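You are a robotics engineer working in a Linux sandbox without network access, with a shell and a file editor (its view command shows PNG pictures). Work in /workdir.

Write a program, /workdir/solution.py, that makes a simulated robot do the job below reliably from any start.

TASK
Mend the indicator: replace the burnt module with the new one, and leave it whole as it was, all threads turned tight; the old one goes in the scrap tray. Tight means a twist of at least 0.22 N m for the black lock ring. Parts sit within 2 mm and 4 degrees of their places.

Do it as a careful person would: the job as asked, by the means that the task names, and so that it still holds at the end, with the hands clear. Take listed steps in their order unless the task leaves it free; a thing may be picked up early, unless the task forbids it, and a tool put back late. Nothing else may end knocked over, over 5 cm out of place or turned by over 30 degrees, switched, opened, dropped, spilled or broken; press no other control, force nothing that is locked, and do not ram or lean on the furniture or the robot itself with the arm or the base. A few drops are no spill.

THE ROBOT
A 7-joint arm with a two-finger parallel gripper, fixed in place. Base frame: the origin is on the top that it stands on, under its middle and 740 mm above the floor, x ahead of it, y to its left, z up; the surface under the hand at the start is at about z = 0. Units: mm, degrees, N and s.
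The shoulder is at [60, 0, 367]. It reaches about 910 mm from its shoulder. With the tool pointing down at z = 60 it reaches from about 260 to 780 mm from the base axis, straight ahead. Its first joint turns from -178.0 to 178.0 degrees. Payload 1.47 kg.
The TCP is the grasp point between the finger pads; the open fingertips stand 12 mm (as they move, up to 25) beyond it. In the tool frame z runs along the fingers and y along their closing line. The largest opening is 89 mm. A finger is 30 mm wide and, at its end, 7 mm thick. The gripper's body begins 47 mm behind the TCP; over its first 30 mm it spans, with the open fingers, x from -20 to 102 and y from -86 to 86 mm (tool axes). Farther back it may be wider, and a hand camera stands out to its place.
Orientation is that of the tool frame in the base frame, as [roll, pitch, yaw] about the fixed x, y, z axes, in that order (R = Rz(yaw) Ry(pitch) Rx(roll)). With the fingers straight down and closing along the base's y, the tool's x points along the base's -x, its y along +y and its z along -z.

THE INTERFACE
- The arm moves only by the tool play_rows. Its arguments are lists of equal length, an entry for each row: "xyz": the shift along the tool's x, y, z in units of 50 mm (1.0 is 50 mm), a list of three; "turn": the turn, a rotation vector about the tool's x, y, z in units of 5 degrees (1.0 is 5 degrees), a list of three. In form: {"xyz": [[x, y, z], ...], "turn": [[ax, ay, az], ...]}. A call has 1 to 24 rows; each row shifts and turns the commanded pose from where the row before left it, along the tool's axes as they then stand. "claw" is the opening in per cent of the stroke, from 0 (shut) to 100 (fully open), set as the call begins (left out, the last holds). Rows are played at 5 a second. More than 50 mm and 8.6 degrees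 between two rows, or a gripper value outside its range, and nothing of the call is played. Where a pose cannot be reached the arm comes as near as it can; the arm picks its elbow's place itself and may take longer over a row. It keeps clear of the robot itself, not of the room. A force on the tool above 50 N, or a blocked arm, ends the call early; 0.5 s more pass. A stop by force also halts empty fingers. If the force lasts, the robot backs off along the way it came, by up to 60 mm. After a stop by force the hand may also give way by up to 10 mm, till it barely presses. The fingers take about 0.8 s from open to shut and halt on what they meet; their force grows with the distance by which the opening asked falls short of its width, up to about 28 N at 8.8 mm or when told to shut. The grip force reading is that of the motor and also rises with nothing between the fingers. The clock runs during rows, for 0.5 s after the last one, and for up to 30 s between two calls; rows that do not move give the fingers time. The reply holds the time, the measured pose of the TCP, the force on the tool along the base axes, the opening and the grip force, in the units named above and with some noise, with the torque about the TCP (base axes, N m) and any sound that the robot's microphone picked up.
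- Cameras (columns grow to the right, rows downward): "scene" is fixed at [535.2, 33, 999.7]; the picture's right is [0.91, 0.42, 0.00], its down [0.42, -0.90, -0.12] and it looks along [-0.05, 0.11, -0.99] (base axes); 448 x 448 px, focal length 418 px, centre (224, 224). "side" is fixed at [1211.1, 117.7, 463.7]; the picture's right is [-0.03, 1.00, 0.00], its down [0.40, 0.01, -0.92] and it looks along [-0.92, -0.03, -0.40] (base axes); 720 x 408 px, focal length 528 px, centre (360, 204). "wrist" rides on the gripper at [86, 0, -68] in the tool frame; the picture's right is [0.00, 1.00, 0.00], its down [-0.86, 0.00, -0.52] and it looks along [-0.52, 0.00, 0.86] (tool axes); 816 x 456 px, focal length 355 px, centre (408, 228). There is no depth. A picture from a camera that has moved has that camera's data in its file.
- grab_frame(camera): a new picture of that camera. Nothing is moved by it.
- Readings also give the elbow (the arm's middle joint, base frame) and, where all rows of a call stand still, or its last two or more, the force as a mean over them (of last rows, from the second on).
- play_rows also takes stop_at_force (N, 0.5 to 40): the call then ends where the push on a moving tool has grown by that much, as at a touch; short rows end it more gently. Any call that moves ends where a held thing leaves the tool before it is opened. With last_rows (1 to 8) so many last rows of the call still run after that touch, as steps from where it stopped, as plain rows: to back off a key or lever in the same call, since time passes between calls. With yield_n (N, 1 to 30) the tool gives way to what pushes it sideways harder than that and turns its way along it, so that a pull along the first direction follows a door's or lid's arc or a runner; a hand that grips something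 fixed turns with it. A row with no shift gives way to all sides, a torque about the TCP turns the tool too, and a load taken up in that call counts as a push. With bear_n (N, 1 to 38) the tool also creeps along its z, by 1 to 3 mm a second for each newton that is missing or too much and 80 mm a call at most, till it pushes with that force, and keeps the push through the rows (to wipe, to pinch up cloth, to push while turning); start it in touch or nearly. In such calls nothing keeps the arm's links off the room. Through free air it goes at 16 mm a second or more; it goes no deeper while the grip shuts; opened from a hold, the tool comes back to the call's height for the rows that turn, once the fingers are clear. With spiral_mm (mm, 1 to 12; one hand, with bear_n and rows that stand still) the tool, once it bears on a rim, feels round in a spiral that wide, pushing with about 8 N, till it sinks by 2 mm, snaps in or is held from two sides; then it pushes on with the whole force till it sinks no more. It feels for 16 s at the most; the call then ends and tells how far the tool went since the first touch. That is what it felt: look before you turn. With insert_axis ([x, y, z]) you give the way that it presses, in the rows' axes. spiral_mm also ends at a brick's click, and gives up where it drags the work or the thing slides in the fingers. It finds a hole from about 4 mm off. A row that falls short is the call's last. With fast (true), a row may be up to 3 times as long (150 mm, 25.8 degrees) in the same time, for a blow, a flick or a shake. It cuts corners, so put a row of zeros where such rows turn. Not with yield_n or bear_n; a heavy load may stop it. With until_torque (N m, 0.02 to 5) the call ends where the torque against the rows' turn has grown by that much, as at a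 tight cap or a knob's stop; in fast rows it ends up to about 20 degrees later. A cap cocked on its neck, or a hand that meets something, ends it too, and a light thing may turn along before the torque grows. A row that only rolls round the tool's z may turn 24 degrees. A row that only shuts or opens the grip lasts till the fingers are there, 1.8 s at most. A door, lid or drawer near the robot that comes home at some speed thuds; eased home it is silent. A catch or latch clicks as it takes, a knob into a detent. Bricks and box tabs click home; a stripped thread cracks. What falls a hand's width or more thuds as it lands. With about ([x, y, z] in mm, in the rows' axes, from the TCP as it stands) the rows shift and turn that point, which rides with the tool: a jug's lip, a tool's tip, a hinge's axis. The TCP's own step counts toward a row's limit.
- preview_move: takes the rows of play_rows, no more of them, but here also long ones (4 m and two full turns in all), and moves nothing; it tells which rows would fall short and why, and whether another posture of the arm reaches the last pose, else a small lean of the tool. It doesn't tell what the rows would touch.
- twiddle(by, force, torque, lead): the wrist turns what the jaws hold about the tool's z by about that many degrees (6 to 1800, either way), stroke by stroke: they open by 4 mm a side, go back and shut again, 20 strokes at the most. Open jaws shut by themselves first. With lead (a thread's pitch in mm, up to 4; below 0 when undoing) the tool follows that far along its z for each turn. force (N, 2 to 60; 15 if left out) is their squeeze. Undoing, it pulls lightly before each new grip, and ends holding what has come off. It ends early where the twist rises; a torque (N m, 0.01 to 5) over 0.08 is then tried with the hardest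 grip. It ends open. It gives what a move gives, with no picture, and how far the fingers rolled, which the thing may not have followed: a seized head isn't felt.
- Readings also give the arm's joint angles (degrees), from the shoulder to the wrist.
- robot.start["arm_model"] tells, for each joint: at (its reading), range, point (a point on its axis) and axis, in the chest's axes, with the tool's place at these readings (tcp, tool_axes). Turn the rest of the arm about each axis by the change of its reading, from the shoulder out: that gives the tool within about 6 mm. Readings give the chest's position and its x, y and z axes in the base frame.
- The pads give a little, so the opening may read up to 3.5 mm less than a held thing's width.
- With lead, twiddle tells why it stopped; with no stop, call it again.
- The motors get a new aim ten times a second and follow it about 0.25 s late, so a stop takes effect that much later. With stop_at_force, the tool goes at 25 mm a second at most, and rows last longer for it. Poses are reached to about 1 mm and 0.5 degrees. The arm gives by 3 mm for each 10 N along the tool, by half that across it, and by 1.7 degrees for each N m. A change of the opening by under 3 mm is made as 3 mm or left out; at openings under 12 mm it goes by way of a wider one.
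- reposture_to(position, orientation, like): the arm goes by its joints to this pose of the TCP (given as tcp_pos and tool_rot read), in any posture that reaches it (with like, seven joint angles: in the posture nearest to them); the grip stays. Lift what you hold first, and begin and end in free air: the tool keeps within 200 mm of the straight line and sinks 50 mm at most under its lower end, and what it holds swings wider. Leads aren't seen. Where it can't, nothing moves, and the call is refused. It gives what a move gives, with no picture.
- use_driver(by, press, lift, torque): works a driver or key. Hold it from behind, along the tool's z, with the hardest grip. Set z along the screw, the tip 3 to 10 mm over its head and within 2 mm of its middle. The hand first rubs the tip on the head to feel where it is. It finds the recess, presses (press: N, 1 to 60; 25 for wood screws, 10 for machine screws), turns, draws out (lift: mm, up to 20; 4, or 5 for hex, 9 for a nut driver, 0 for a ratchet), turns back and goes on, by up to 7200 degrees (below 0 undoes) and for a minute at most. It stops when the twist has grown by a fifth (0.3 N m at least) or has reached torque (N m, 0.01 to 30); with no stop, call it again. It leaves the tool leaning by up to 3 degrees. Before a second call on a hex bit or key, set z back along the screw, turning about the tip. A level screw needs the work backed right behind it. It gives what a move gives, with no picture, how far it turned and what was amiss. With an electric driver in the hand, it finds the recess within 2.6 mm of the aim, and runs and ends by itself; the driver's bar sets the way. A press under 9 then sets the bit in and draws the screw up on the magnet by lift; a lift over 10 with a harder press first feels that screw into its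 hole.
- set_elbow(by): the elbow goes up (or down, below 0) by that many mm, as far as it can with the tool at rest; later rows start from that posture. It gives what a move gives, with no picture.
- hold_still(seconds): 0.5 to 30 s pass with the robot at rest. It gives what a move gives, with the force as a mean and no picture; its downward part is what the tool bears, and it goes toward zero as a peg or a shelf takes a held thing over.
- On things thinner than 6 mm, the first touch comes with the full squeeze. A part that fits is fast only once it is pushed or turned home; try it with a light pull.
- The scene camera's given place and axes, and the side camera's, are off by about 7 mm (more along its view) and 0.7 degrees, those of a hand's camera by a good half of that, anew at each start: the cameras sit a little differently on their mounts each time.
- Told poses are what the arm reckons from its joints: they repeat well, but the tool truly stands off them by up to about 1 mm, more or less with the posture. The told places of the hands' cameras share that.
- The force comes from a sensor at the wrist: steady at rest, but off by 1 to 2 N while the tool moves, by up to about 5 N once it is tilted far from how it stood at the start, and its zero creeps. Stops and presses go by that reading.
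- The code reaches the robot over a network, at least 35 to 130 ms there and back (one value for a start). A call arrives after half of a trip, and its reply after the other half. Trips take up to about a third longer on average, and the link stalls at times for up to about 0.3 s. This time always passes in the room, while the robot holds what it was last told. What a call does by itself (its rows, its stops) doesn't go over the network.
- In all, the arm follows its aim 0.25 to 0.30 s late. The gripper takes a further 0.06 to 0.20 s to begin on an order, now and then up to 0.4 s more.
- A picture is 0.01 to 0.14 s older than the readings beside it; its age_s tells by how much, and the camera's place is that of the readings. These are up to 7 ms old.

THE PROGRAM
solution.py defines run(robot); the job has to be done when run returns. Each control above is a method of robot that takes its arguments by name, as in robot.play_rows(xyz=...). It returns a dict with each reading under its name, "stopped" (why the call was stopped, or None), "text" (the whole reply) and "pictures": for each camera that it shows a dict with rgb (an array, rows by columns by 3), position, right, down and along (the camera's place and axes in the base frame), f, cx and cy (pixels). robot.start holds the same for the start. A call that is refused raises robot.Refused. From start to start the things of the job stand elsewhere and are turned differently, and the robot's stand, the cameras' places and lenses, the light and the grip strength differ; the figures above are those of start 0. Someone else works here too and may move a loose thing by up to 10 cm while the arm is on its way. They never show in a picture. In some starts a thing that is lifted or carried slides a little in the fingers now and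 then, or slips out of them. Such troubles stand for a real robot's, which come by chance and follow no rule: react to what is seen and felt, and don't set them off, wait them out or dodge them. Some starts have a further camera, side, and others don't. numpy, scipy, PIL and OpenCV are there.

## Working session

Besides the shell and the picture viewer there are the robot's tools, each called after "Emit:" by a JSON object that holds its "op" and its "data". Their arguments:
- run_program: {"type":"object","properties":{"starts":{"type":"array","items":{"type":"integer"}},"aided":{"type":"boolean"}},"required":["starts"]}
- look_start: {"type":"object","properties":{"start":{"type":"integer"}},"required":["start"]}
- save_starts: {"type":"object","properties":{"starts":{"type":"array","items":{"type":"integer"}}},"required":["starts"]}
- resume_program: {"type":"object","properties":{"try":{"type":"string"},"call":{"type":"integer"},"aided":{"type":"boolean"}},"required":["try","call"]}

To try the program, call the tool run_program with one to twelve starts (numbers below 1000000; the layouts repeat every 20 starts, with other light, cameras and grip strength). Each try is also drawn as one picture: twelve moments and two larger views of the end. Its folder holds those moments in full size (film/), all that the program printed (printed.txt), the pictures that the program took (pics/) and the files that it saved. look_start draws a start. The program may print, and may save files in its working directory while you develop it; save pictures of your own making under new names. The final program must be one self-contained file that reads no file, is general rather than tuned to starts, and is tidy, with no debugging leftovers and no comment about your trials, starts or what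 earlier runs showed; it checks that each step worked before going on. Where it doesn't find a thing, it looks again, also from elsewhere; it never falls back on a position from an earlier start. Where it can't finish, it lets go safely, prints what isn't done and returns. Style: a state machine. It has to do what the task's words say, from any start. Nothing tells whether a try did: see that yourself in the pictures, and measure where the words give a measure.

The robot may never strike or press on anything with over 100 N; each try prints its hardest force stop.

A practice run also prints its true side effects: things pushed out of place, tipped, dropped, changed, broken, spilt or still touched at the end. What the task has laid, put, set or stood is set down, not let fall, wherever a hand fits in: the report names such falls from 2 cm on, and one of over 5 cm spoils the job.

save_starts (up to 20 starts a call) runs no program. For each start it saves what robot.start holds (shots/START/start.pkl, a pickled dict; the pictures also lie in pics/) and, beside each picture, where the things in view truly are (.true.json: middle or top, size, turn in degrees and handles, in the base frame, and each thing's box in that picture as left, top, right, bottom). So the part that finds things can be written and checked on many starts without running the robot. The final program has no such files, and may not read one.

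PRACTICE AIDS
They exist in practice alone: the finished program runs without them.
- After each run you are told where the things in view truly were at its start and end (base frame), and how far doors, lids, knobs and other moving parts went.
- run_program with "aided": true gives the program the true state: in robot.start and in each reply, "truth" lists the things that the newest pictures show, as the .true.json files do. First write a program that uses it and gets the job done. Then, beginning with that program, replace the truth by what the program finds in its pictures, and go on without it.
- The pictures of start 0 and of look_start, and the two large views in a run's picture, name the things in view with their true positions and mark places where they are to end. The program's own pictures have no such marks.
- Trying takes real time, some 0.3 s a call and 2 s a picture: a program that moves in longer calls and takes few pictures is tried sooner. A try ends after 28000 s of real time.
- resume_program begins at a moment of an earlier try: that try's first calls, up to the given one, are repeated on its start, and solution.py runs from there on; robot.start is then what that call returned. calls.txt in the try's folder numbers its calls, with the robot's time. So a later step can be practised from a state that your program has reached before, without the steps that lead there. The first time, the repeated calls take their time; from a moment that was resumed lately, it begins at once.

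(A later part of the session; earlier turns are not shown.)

View /tmp/a.png

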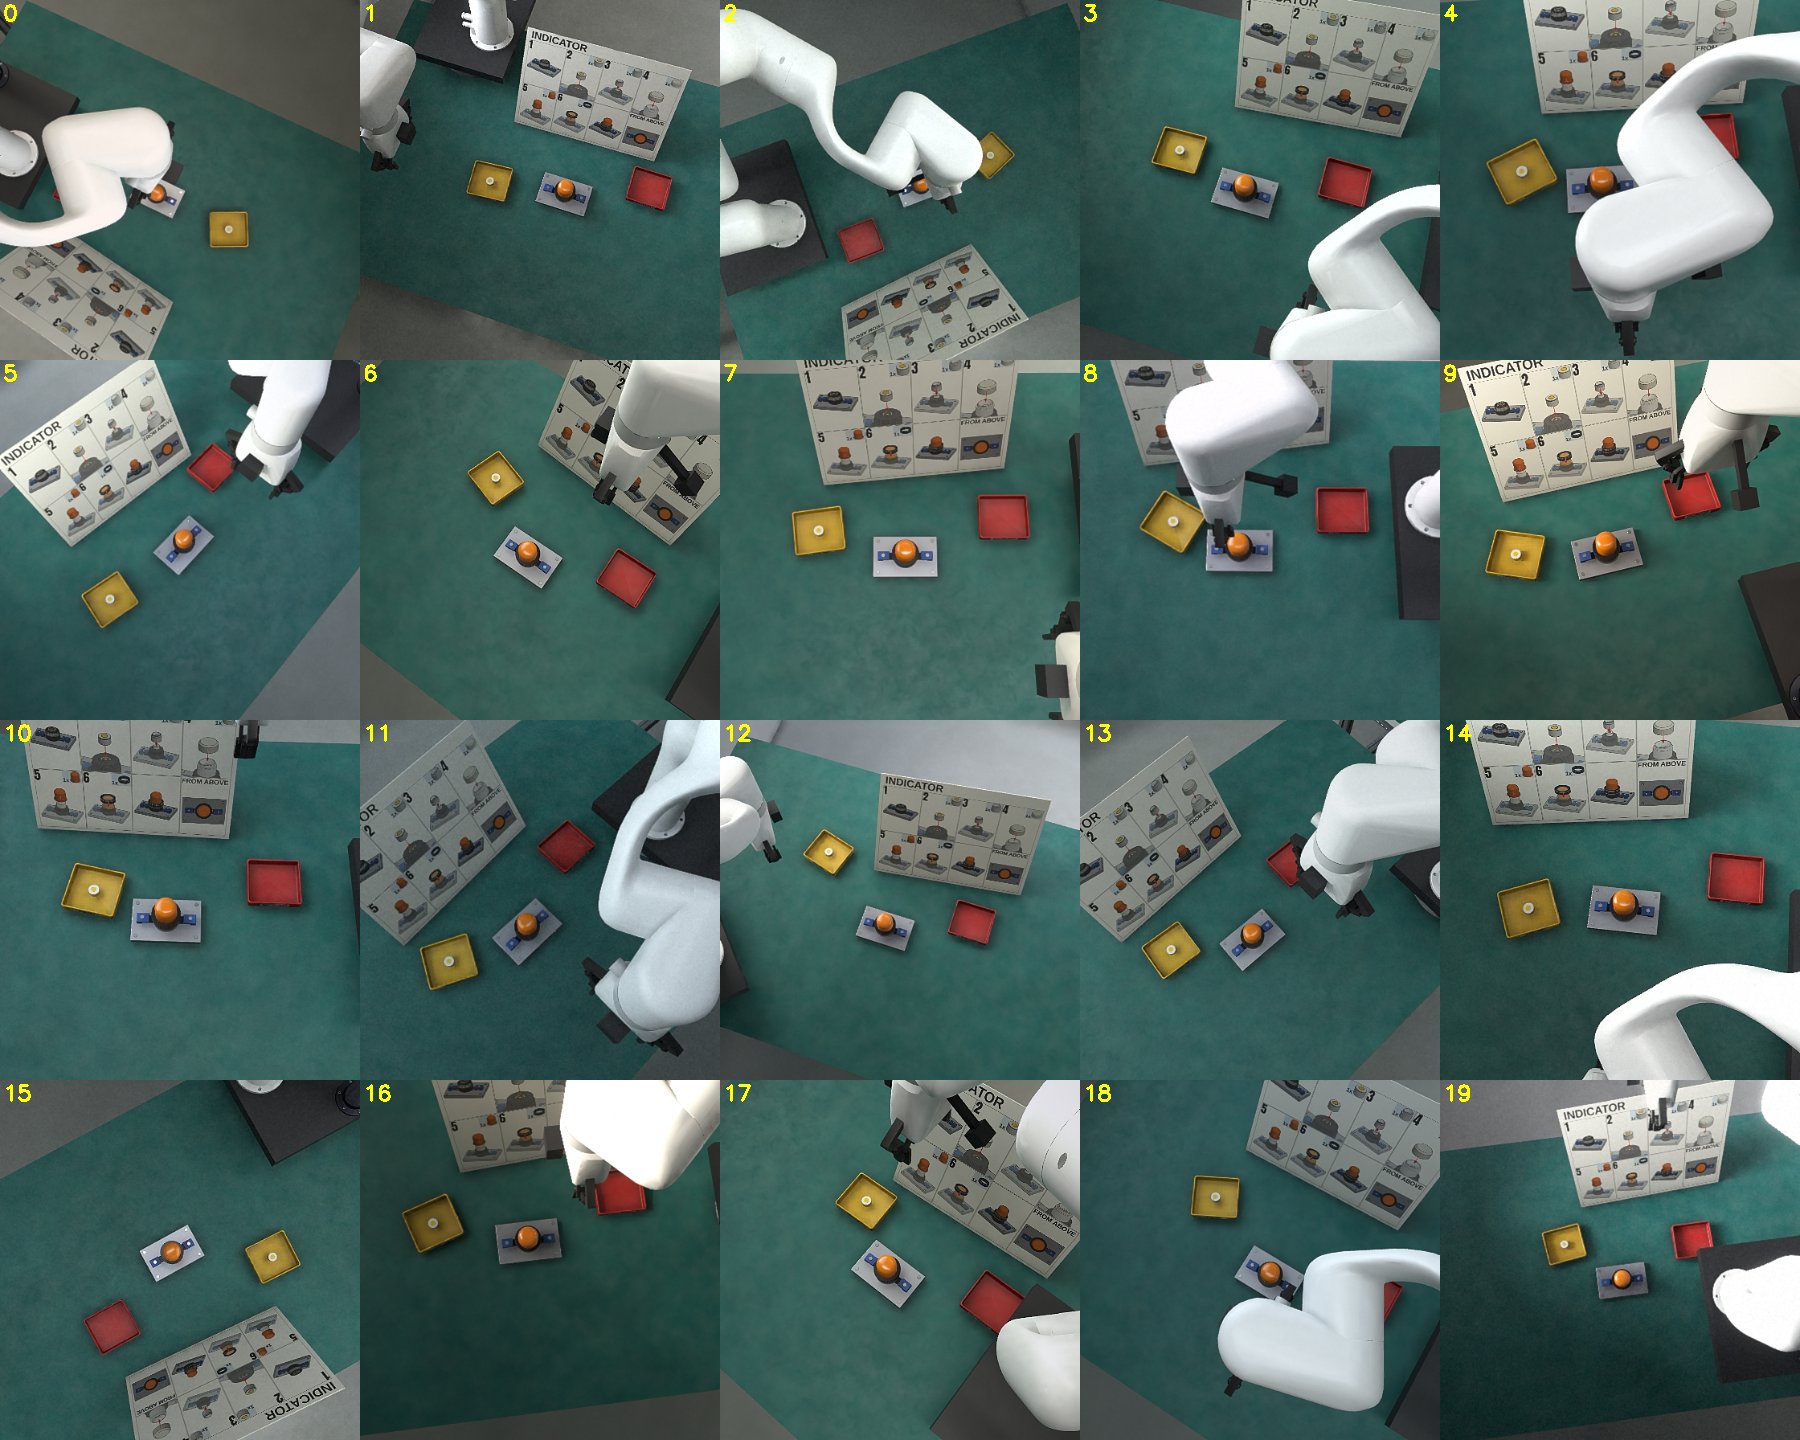

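```bash
cd /workdir && for r in 011_start10 012_start10 013_start23 016_start30; do echo "== $r"; ls runs/$r | tr '\n' ' '; echo; done; grep -n -i -E "tight|fine|coarse|back|stroke" runs/01[1236]*/printed.txt | cut -c1-260 | tail -70
```

```text
== 011_start10
calls.txt film film.png pics printed.txt solution.py 
== 012_start10
calls.txt film film.png pics printed.txt solution.py 
== 013_start23
calls.txt film film.png pics printed.txt solution.py 
== 016_start30
calls.txt film film.png pics printed.txt solution.py 
runs/013_start10/printed.txt:17:twiddle 0.3 p [499.5, 19.5, 58.9] h 25.5 F [-0.1, 0.0, -0.1] Tz 0.0 w 72.3 the twist at the wrist rose to the torque asked for  [-3.0, 27.0, 4.6, 134.3, -6.2, 18.7, -18.4] ['fingers rolled: 40.0', 'strokes: 2', 'stopped: the twi
runs/013_start10/printed.txt:20:twiddle 0.4 p [500.7, 19.9, 58.4] h 24.9 F [0.2, 0.2, 0.0] Tz -0.01 w 71.1 the twist at the wrist rose to the torque asked for  [-2.7, 27.2, 4.4, 134.0, -6.0, 18.8, -18.0] ['fingers rolled: 10.0', 'strokes: 2', 'stopped: the twi
runs/013_start10/printed.txt:23:twiddle 0.5 p [501.4, 20.0, 58.9] h 21.7 F [0.0, 0.2, 0.0] Tz -0.01 w 71.1 the twist at the wrist rose to the torque asked for  [-2.3, 27.2, 4.2, 133.6, -4.9, 19.3, -15.8] ['fingers rolled: 19.0', 'strokes: 2', 'stopped: the twi
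runs/013_start23/printed.txt:17:twiddle 0.3 p [550.6, 70.1, 58.9] h 31.0 F [-0.5, 0.0, 0.4] Tz 0.0 w 72.3 the twist at the wrist rose to the torque asked for  [1.9, 33.4, 5.8, 121.8, -7.5, 25.1, -17.5] ['fingers rolled: 41.0', 'strokes: 2', 'stopped: the twist
runs/013_start23/printed.txt:20:twiddle 0.4 p [549.4, 69.4, 58.4] h 43.0 F [-0.2, -0.3, 0.0] Tz 0.01 w 72.0 the twist at the wrist rose to the torque asked for  [-0.6, 33.7, 8.1, 121.6, -10.8, 25.7, -27.1] ['fingers rolled: 40.0', 'strokes: 2', 'stopped: the t
runs/013_start23/printed.txt:23:twiddle 0.5 p [550.8, 70.3, 58.9] h 23.8 F [0.0, 0.1, 0.2] Tz 0.0 w 71.2 the twist at the wrist rose to the torque asked for  [3.0, 33.4, 4.7, 121.8, -5.8, 24.9, -11.6] ['fingers rolled: 20.0', 'strokes: 2', 'stopped: the twist 
```

```bash
cd /workdir && tail -45 solution.py; tail -12 runs/016_start30/calls.txt | cut -c1-250
```

```text
    def grip(self, width):
        self.play([[0, 0, 0]], [[0, 0, 0]], claw=float(np.clip(100.0 * width / STROKE, 0.0, 100.0)))

def things(r): return {t['name']: t for t in r.get('truth', [])}
NAMES = dict(ring='black lock ring', dome='amber dome', diff='white diffuser', refl='reflector cup', burnt='burnt module', new='new module')
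def tru(a, key, cam='wrist'):
    t = things(a.robot.grab_frame(camera=cam)).get(NAMES[key])
    return t and (t['centre'], t['tilt'], t['yaw'])
def line(a):
    r = a.reply
    return f"p {r['tcp_pos']} h {r['tool_rot'][2]} F {r['ft_force']} Tz {r['wrist_torque'][2]} w {r['grip_width']} {(r['stopped'] or '')[:200]} {[ (k,v) for k,v in r.items() if 'sound' in k or 'heard' in k] or ''}"
import pickle
COUNT = [0]
def shot(a, label, cam='wrist'):
    r = a.robot.grab_frame(camera=cam); COUNT[0] += 1
    pickle.dump(dict(pic=r['pictures'][cam], pos=a.pos, rot=a.rot, width=a.width, truth=things(r), label=label), open('shot_%03d_%s.pkl' % (COUNT[0], label), 'wb'))
    return things(r)
PARTS = dict(ring=(58,35,2), dome=(42,44,14), diff=(35.6,62,3), refl=(35.2,44,6), burnt=(22,44,6), new=(22,44,6))
def zt(key, foot): w, _, up = PARTS[key]; return foot + up + fingertip(w)
def xgrasp(a, key, xy, foot, h):
    w = PARTS[key][0]
    a.move(at(xy,140), h, claw=min(100,(w+16)/.89)); a.move(at(xy, zt(key,foot)+25), h); a.settle(at(xy, zt(key,foot)+25), h)
    a.feel([0,0,-25], 6, 5); a.settle(at(xy, zt(key,foot)), h); a.grip(0); print('grasp', key, line(a))
    if abs(a.width - w) > 2.5: raise Trouble('bad grip')
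def xput(a, key, xy, z0, h):
    a.move(at(a.pos,140)); a.move(at(xy,140), h); a.move(at(xy, zt(key,z0)+12), h); a.feel([0,0,-18], 3, 2.5); print('put', key, line(a))
    a.grip(PARTS[key][0]+14); a.move(at(xy,140), h)
def xunscrew(a, C, az):
    a.move(at(C,100), az+75, claw=80); a.settle(at(C,100)); a.feel([0,0,-41.2], 6, 5); z = 58.8
    for k in range(8):
        a.move(at(C,z), az-80); a.settle(at(C,z), az-80); a.grip(0); a.screw(-160, 2, 20); z = a.pos[2]
        if k >= 5:
            held = a.feel([0,0,4], 4, 1); print('pull', held, line(a))
            if not held: return
        a.grip(71)
    raise Trouble('ring stays')
def run(robot):
    a = Arm(robot); C = np.array(things(robot.start)['amber dome']['centre'][:2]); az = radial(C)
    a.read(robot.reposture_to(position=[C[0], C[1], 300], orientation=[180,0,az], like=[az,0,0,120,0,60,0]))
    a.move(at(C,150), 0); a.read(robot.hold_still(seconds=0.5)); cmd = np.zeros(3); L = []
    for row, n in (([.2,0,0],25), ([-.2,0,0],25), ([0,.2,0],25), ([0,-.2,0],25), ([0,0,.4],50), ([0,0,-.4],50)):
        for k in range(n):
            a.play([[x/50 for x in row]] + [[0,0,0]]*2, [[0,0,0]]*3); cmd = cmd + row
            L.append(np.r_[cmd, a.pos, a.reply['tool_rot'], a.joints])
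    np.save('sweep.npy', np.array(L))
86 54.2 s hold_still
87 54.3 s grab_frame
88 55.4 s hold_still
89 55.4 s grab_frame
90 56.3 s play_rows
91 56.3 s grab_frame
92 57.4 s hold_still
93 57.5 s grab_frame
94 58.3 s play_rows
95 58.4 s grab_frame
96 59.5 s hold_still
97 59.5 s grab_frame
```

```bash
cd /workdir && sed -n '/^def run/,$p' runs/012_start10/solution.py; cut -c1-230 runs/012_start10/printed.txt | tail -60; echo; cut -c1-230 runs/013_start23/printed.txt | head -30
```

```text
def run(robot):
    a = Arm(robot); C = np.array(things(robot.start)['amber dome']['centre'][:2]); az = radial(C)
    a.read(robot.reposture_to(position=[C[0], C[1], 300], orientation=[180,0,az], like=[az,0,0,120,0,60,0]))
    a.move(at(C,100), az-60, claw=78); a.settle(at(C,100)); a.feel([0,0,-41.2], 6, 5); a.settle(at(C,58.8), within=.3)
    a.grip(0); print('grip', line(a))
    for j in range(8): a.screw(-1, step=.5); print('  u', line(a))
    a.screw(-100, 2); print(line(a))
    a.grip(68); a.screw(-10); a.settle(at(C,59.3), within=.3); a.grip(0); print('grip', line(a))
    a.screw(70, 2, 5, until_torque=0.08); print(line(a))
    for j in range(60):
        a.screw(1.5, step=.75); print('  t', line(a))
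        if a.twist > 0.3: break
    for j in range(3): a.read(robot.hold_still(seconds=1)); print('  hold', line(a))
    a.grip(68); print(tru(a,'ring'), line(a)); a.screw(-30); a.settle(at(C,58.8), within=.3); a.grip(0); print('regrip', line(a))
    for j in range(40):
        a.screw(1, step=.5); print('  T', line(a))
        if a.twist > 1.2: break
    a.grip(75); a.move(at(C,140)); print(tru(a,'ring'))
  t p [500.4, 19.4, 59.2] h -32.0 F [1.7, -2.9, -0.1] Tz 0.04 w 57.9  
  t p [500.4, 19.3, 59.2] h -33.4 F [1.5, -2.9, -0.1] Tz 0.04 w 57.9  
  t p [500.4, 19.3, 59.2] h -34.8 F [1.6, -2.6, -0.1] Tz 0.03 w 57.9  
  t p [500.4, 19.3, 59.1] h -36.8 F [0.3, -2.6, 0.0] Tz 0.03 w 57.9  
  t p [500.4, 19.3, 59.1] h -38.0 F [1.6, -2.8, 0.1] Tz 0.03 w 57.9  
  t p [500.3, 19.4, 59.1] h -39.8 F [1.6, -2.8, 0.0] Tz 0.04 w 57.9  
  t p [500.3, 19.3, 59.1] h -41.1 F [0.7, -2.9, 0.0] Tz 0.04 w 57.9  
  t p [500.3, 19.3, 59.1] h -42.5 F [0.8, -3.2, -0.1] Tz 0.02 w 57.9  
  t p [500.3, 19.3, 59.1] h -43.9 F [0.7, -3.1, 0.1] Tz 0.04 w 57.9  
  t p [500.3, 19.3, 59.1] h -45.6 F [0.6, -3.3, 0.1] Tz 0.02 w 57.9  
  t p [500.1, 19.3, 58.9] h -46.9 F [0.9, -3.3, 0.0] Tz 0.07 w 57.9  
  t p [500.1, 19.4, 59.0] h -48.7 F [1.4, -2.6, 0.1] Tz 0.07 w 57.9  
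  t p [500.1, 19.5, 59.0] h -49.9 F [-0.3, -2.7, 1.5] Tz -0.03 w 57.9  
  t p [500.0, 19.7, 59.1] h -51.1 F [0.5, -3.7, 0.2] Tz 0.31 w 57.9  
  hold p [499.9, 19.8, 59.0] h -51.5 F [-0.4, -2.8, 1.2] Tz -0.14 w 57.9  
  hold p [499.8, 20.0, 59.2] h -51.6 F [-0.5, -2.8, 1.0] Tz -0.21 w 57.9  
  hold p [499.8, 20.0, 59.1] h -51.6 F [0.0, -2.3, 1.1] Tz -0.18 w 57.9  
([500.0, 20.0, 43.0], 0, 177.0) p [500.9, 20.1, 60.1] h -51.6 F [0.0, 0.1, 0.0] Tz 0.0 w 68.1  
regrip p [499.1, 20.0, 59.4] h -21.2 F [-2.1, -2.0, 0.3] Tz 0.14 w 57.9  
  T p [499.2, 20.0, 59.1] h -21.8 F [-2.2, -2.4, 0.1] Tz 0.34 w 57.9  
  T p [499.1, 20.0, 59.0] h -22.7 F [-3.2, -3.7, 1.8] Tz 0.13 w 57.9  
  T p [499.4, 20.0, 58.8] h -23.6 F [-0.6, -3.4, -0.1] Tz 0.38 w 57.9  
  T p [499.4, 20.0, 58.7] h -24.7 F [-0.1, -3.0, 0.0] Tz 0.5 w 57.9  
  T p [499.4, 20.1, 58.6] h -25.4 F [-0.1, -3.2, 0.9] Tz 0.35 w 57.9  
  T p [499.5, 20.0, 58.7] h -26.2 F [-1.5, -3.4, 0.2] Tz 0.6 w 57.9  
  T p [499.4, 20.1, 58.7] h -27.0 F [0.3, -3.8, 0.0] Tz 0.41 w 57.9  
  T p [499.5, 20.1, 58.8] h -28.2 F [-0.4, -4.4, 0.2] Tz 0.63 w 57.9  
  T p [499.2, 20.2, 58.7] h -29.1 F [-0.7, -3.8, 0.5] Tz 0.61 w 57.9  
  T p [499.4, 20.1, 58.7] h -30.1 F [-1.8, -2.5, 0.9] Tz 0.43 w 57.9  
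  T p [499.3, 20.2, 58.6] h -31.3 F [-2.4, -3.1, 1.1] Tz 0.5 w 57.9  
  T p [499.3, 20.2, 58.6] h -32.3 F [-0.7, -3.2, 0.1] Tz 0.5 w 57.9  
  T p [499.6, 20.0, 58.6] h -33.6 F [-2.5, -1.9, 0.8] Tz 0.33 w 57.6  
  T p [499.5, 20.1, 58.6] h -34.7 F [-1.0, -2.7, 0.2] Tz 0.38 w 57.6  
  T p [499.2, 20.3, 58.7] h -35.8 F [-0.4, -2.8, 0.0] Tz 0.35 w 57.6  
  T p [499.4, 20.2, 58.8] h -36.8 F [-1.0, -1.6, 0.1] Tz 0.21 w 57.3  
  T p [499.6, 20.1, 58.7] h -37.7 F [-0.6, -1.3, 0.2] Tz 0.1 w 57.3  
  T p [499.4, 20.2, 58.7] h -38.5 F [-0.4, -3.0, 0.0] Tz 0.39 w 57.3  
  T p [499.4, 20.3, 58.6] h -39.4 F [-2.5, -2.3, -0.2] Tz 0.52 w 56.7  
  T p [499.4, 20.2, 58.7] h -40.5 F [0.1, -1.0, -0.1] Tz 0.53 w 56.7  
  T p [499.4, 20.3, 58.8] h -41.3 F [-2.2, -0.4, -0.1] Tz 0.67 w 56.7  
  T p [499.4, 20.3, 58.6] h -42.0 F [0.1, 0.2, 0.9] Tz 0.6 w 57.3  
  T p [499.4, 20.4, 58.7] h -43.1 F [-1.2, 0.3, 1.0] Tz 0.57 w 57.3  
  T p [499.2, 20.5, 58.7] h -44.0 F [-3.4, -0.4, 0.1] Tz 0.68 w 57.3  
  T p [499.6, 20.2, 58.7] h -45.1 F [-2.9, -1.0, 0.1] Tz 0.79 w 57.3  
  T p [499.7, 20.1, 58.7] h -45.8 F [-1.4, -2.6, 0.0] Tz 0.86 w 57.6  
  T p [499.8, 20.0, 58.6] h -46.8 F [-1.7, -2.8, 0.3] Tz 0.82 w 57.6  
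  T p [499.8, 20.1, 58.7] h -47.9 F [-1.7, -2.9, 0.0] Tz 0.73 w 57.6  
  T p [499.6, 20.2, 58.6] h -49.0 F [-0.9, -2.7, 0.1] Tz 0.72 w 57.6  
  T p [499.5, 20.4, 58.7] h -49.9 F [-1.3, -1.3, 0.1] Tz 0.66 w 57.9  
  T p [499.3, 20.7, 58.6] h -51.1 F [-0.8, -0.4, 0.6] Tz 0.59 w 57.9  
  T p [499.4, 20.7, 58.5] h -52.1 F [-2.3, -0.7, 0.1] Tz 0.64 w 57.9  
  T p [499.5, 20.5, 58.6] h -53.0 F [-1.0, -0.5, 0.2] Tz 0.61 w 57.9  
  T p [499.4, 20.5, 58.6] h -54.1 F [-0.9, -0.5, 0.4] Tz 0.55 w 57.9  
  T p [499.3, 20.7, 58.6] h -55.2 F [-0.6, 0.0, 0.7] Tz 0.44 w 57.9  
  T p [499.5, 20.6, 58.5] h -56.3 F [-2.1, -1.2, -0.1] Tz 0.46 w 57.9  
  T p [499.4, 20.8, 58.7] h -57.6 F [0.1, 0.9, -0.1] Tz 0.33 w 57.9  
  T p [499.6, 20.5, 58.9] h -58.7 F [-2.9, -0.5, -0.1] Tz 0.39 w 57.6  
  T p [499.5, 20.5, 59.0] h -59.3 F [-0.2, -0.4, -0.2] Tz 0.43 w 57.6  
  T p [499.5, 20.5, 59.4] h -60.7 F [-0.1, 0.3, -0.2] Tz 0.31 w 57.6  
([500.0, 20.0, 43.0], 0, 171.0)

   after regrip 180.0 undo [0.09, -0.02, 0.05, 0.08, -0.01, -0.01, -0.03, -0.04, -0.02, -0.03, -0.03, -0.03, -0.03, -0.03] -172.0
until 0.3 1 p [550.2, 69.7, 58.9] h -3.6 F [-0.6, -0.7, 0.0] Tz 0.1 w 58.0 stopped in row 19: the torque grew by the amount asked; the commanded pose is now the measured one 
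   yaw 177.0
   after regrip 177.0 undo [-0.1, -0.16, -0.11, -0.09, -0.05, -0.09, 0.05, -0.08, -0.04, -0.02, -0.03, -0.03, -0.04, -0.02] -173.0
until 0.4 1 p [550.6, 69.9, 58.8] h 4.2 F [-1.3, 0.1, 0.3] Tz -0.14 w 57.2 stopped in row 18: the torque grew by the amount asked; the commanded pose is now the measured one 
   yaw 176.0
   after regrip 176.0 undo [-0.28, -0.16, -0.16, -0.02, 0.05, -0.15, -0.15, -0.09, 0.03, -0.02, -0.05, 0.0, -0.04, -0.03] -176.0
until 0.5 1 p [550.3, 70.0, 58.8] h 7.3 F [-0.9, 0.9, 0.3] Tz -0.27 w 56.7 stopped in row 23: the torque grew by the amount asked; the commanded pose is now the measured one 
   yaw 175.0
   after regrip 175.0 undo [-0.3, -0.25, -0.08, -0.28, -0.06, -0.37, -0.19, -0.21, 0.09, -0.09, -0.15, -0.04, -0.13, -0.23] 175.0
until 0.4 3 p [549.8, 69.8, 58.5] h 28.7 F [-0.2, -2.3, 1.0] Tz -0.17 w 56.7 stopped in row 12: the torque grew by the amount asked; the commanded pose is now the measured one 
   yaw 175.0
   after regrip 175.0 undo [0.22, 0.16, -0.18, 0.09, -0.34, -0.23, 0.15, -0.24, 0.19, 0.15, -0.19, 0.04, 0.12, -0.11] 180.0
until 0.15 10 p [550.8, 70.4, 59.8] h 31.9 F [1.0, 1.7, 0.5] Tz -0.23 w 56.7 stopped in row 6: the torque grew by the amount asked; the commanded pose is now the measured one 
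   yaw 178.0
   after regrip 178.0 undo [0.23, -0.09, 0.09, -0.01, 0.14, -0.06, 0.1, -0.11, -0.1, 0.02, -0.03, -0.02, -0.03, -0.02] -175.0
twiddle 0.3 p [550.6, 70.1, 58.9] h 31.0 F [-0.5, 0.0, 0.4] Tz 0.0 w 72.3 the twist at the wrist rose to the torque asked for  [1.9, 33.4, 5.8, 121.8, -7.5, 25.1, -17.5] ['fingers rolled: 41.0', 'strokes: 2', 'stopped: the twist a
   yaw 176.0
   after regrip 176.0 undo [-0.12, -0.33, -0.09, 0.0, 0.09, -0.09, -0.05, 0.01, 0.03, -0.03, 0.03, 0.03, 0.04, -0.03] -174.0
twiddle 0.4 p [549.4, 69.4, 58.4] h 43.0 F [-0.2, -0.3, 0.0] Tz 0.01 w 72.0 the twist at the wrist rose to the torque asked for  [-0.6, 33.7, 8.1, 121.6, -10.8, 25.7, -27.1] ['fingers rolled: 40.0', 'strokes: 2', 'stopped: the twi
   yaw 172.0
   after regrip 172.0 undo [0.0, -0.33, -0.35, -0.36, -0.25, -0.18, -0.4, -0.36, -0.1, -0.1, -0.23, -0.24, -0.19, -0.17] 172.0
twiddle 0.5 p [550.8, 70.3, 58.9] h 23.8 F [0.0, 0.1, 0.2] Tz 0.0 w 71.2 the twist at the wrist rose to the torque asked for  [3.0, 33.4, 4.7, 121.8, -5.8, 24.9, -11.6] ['fingers rolled: 20.0', 'strokes: 2', 'stopped: the twist at
   yaw 171.0
   after regrip 171.0 undo [-0.04, -0.18, -0.23, 0.09, -0.32, -0.32, -0.62, -0.49, -0.51, -0.28, -0.46, -0.41, -0.61, -0.67] 172.0
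```

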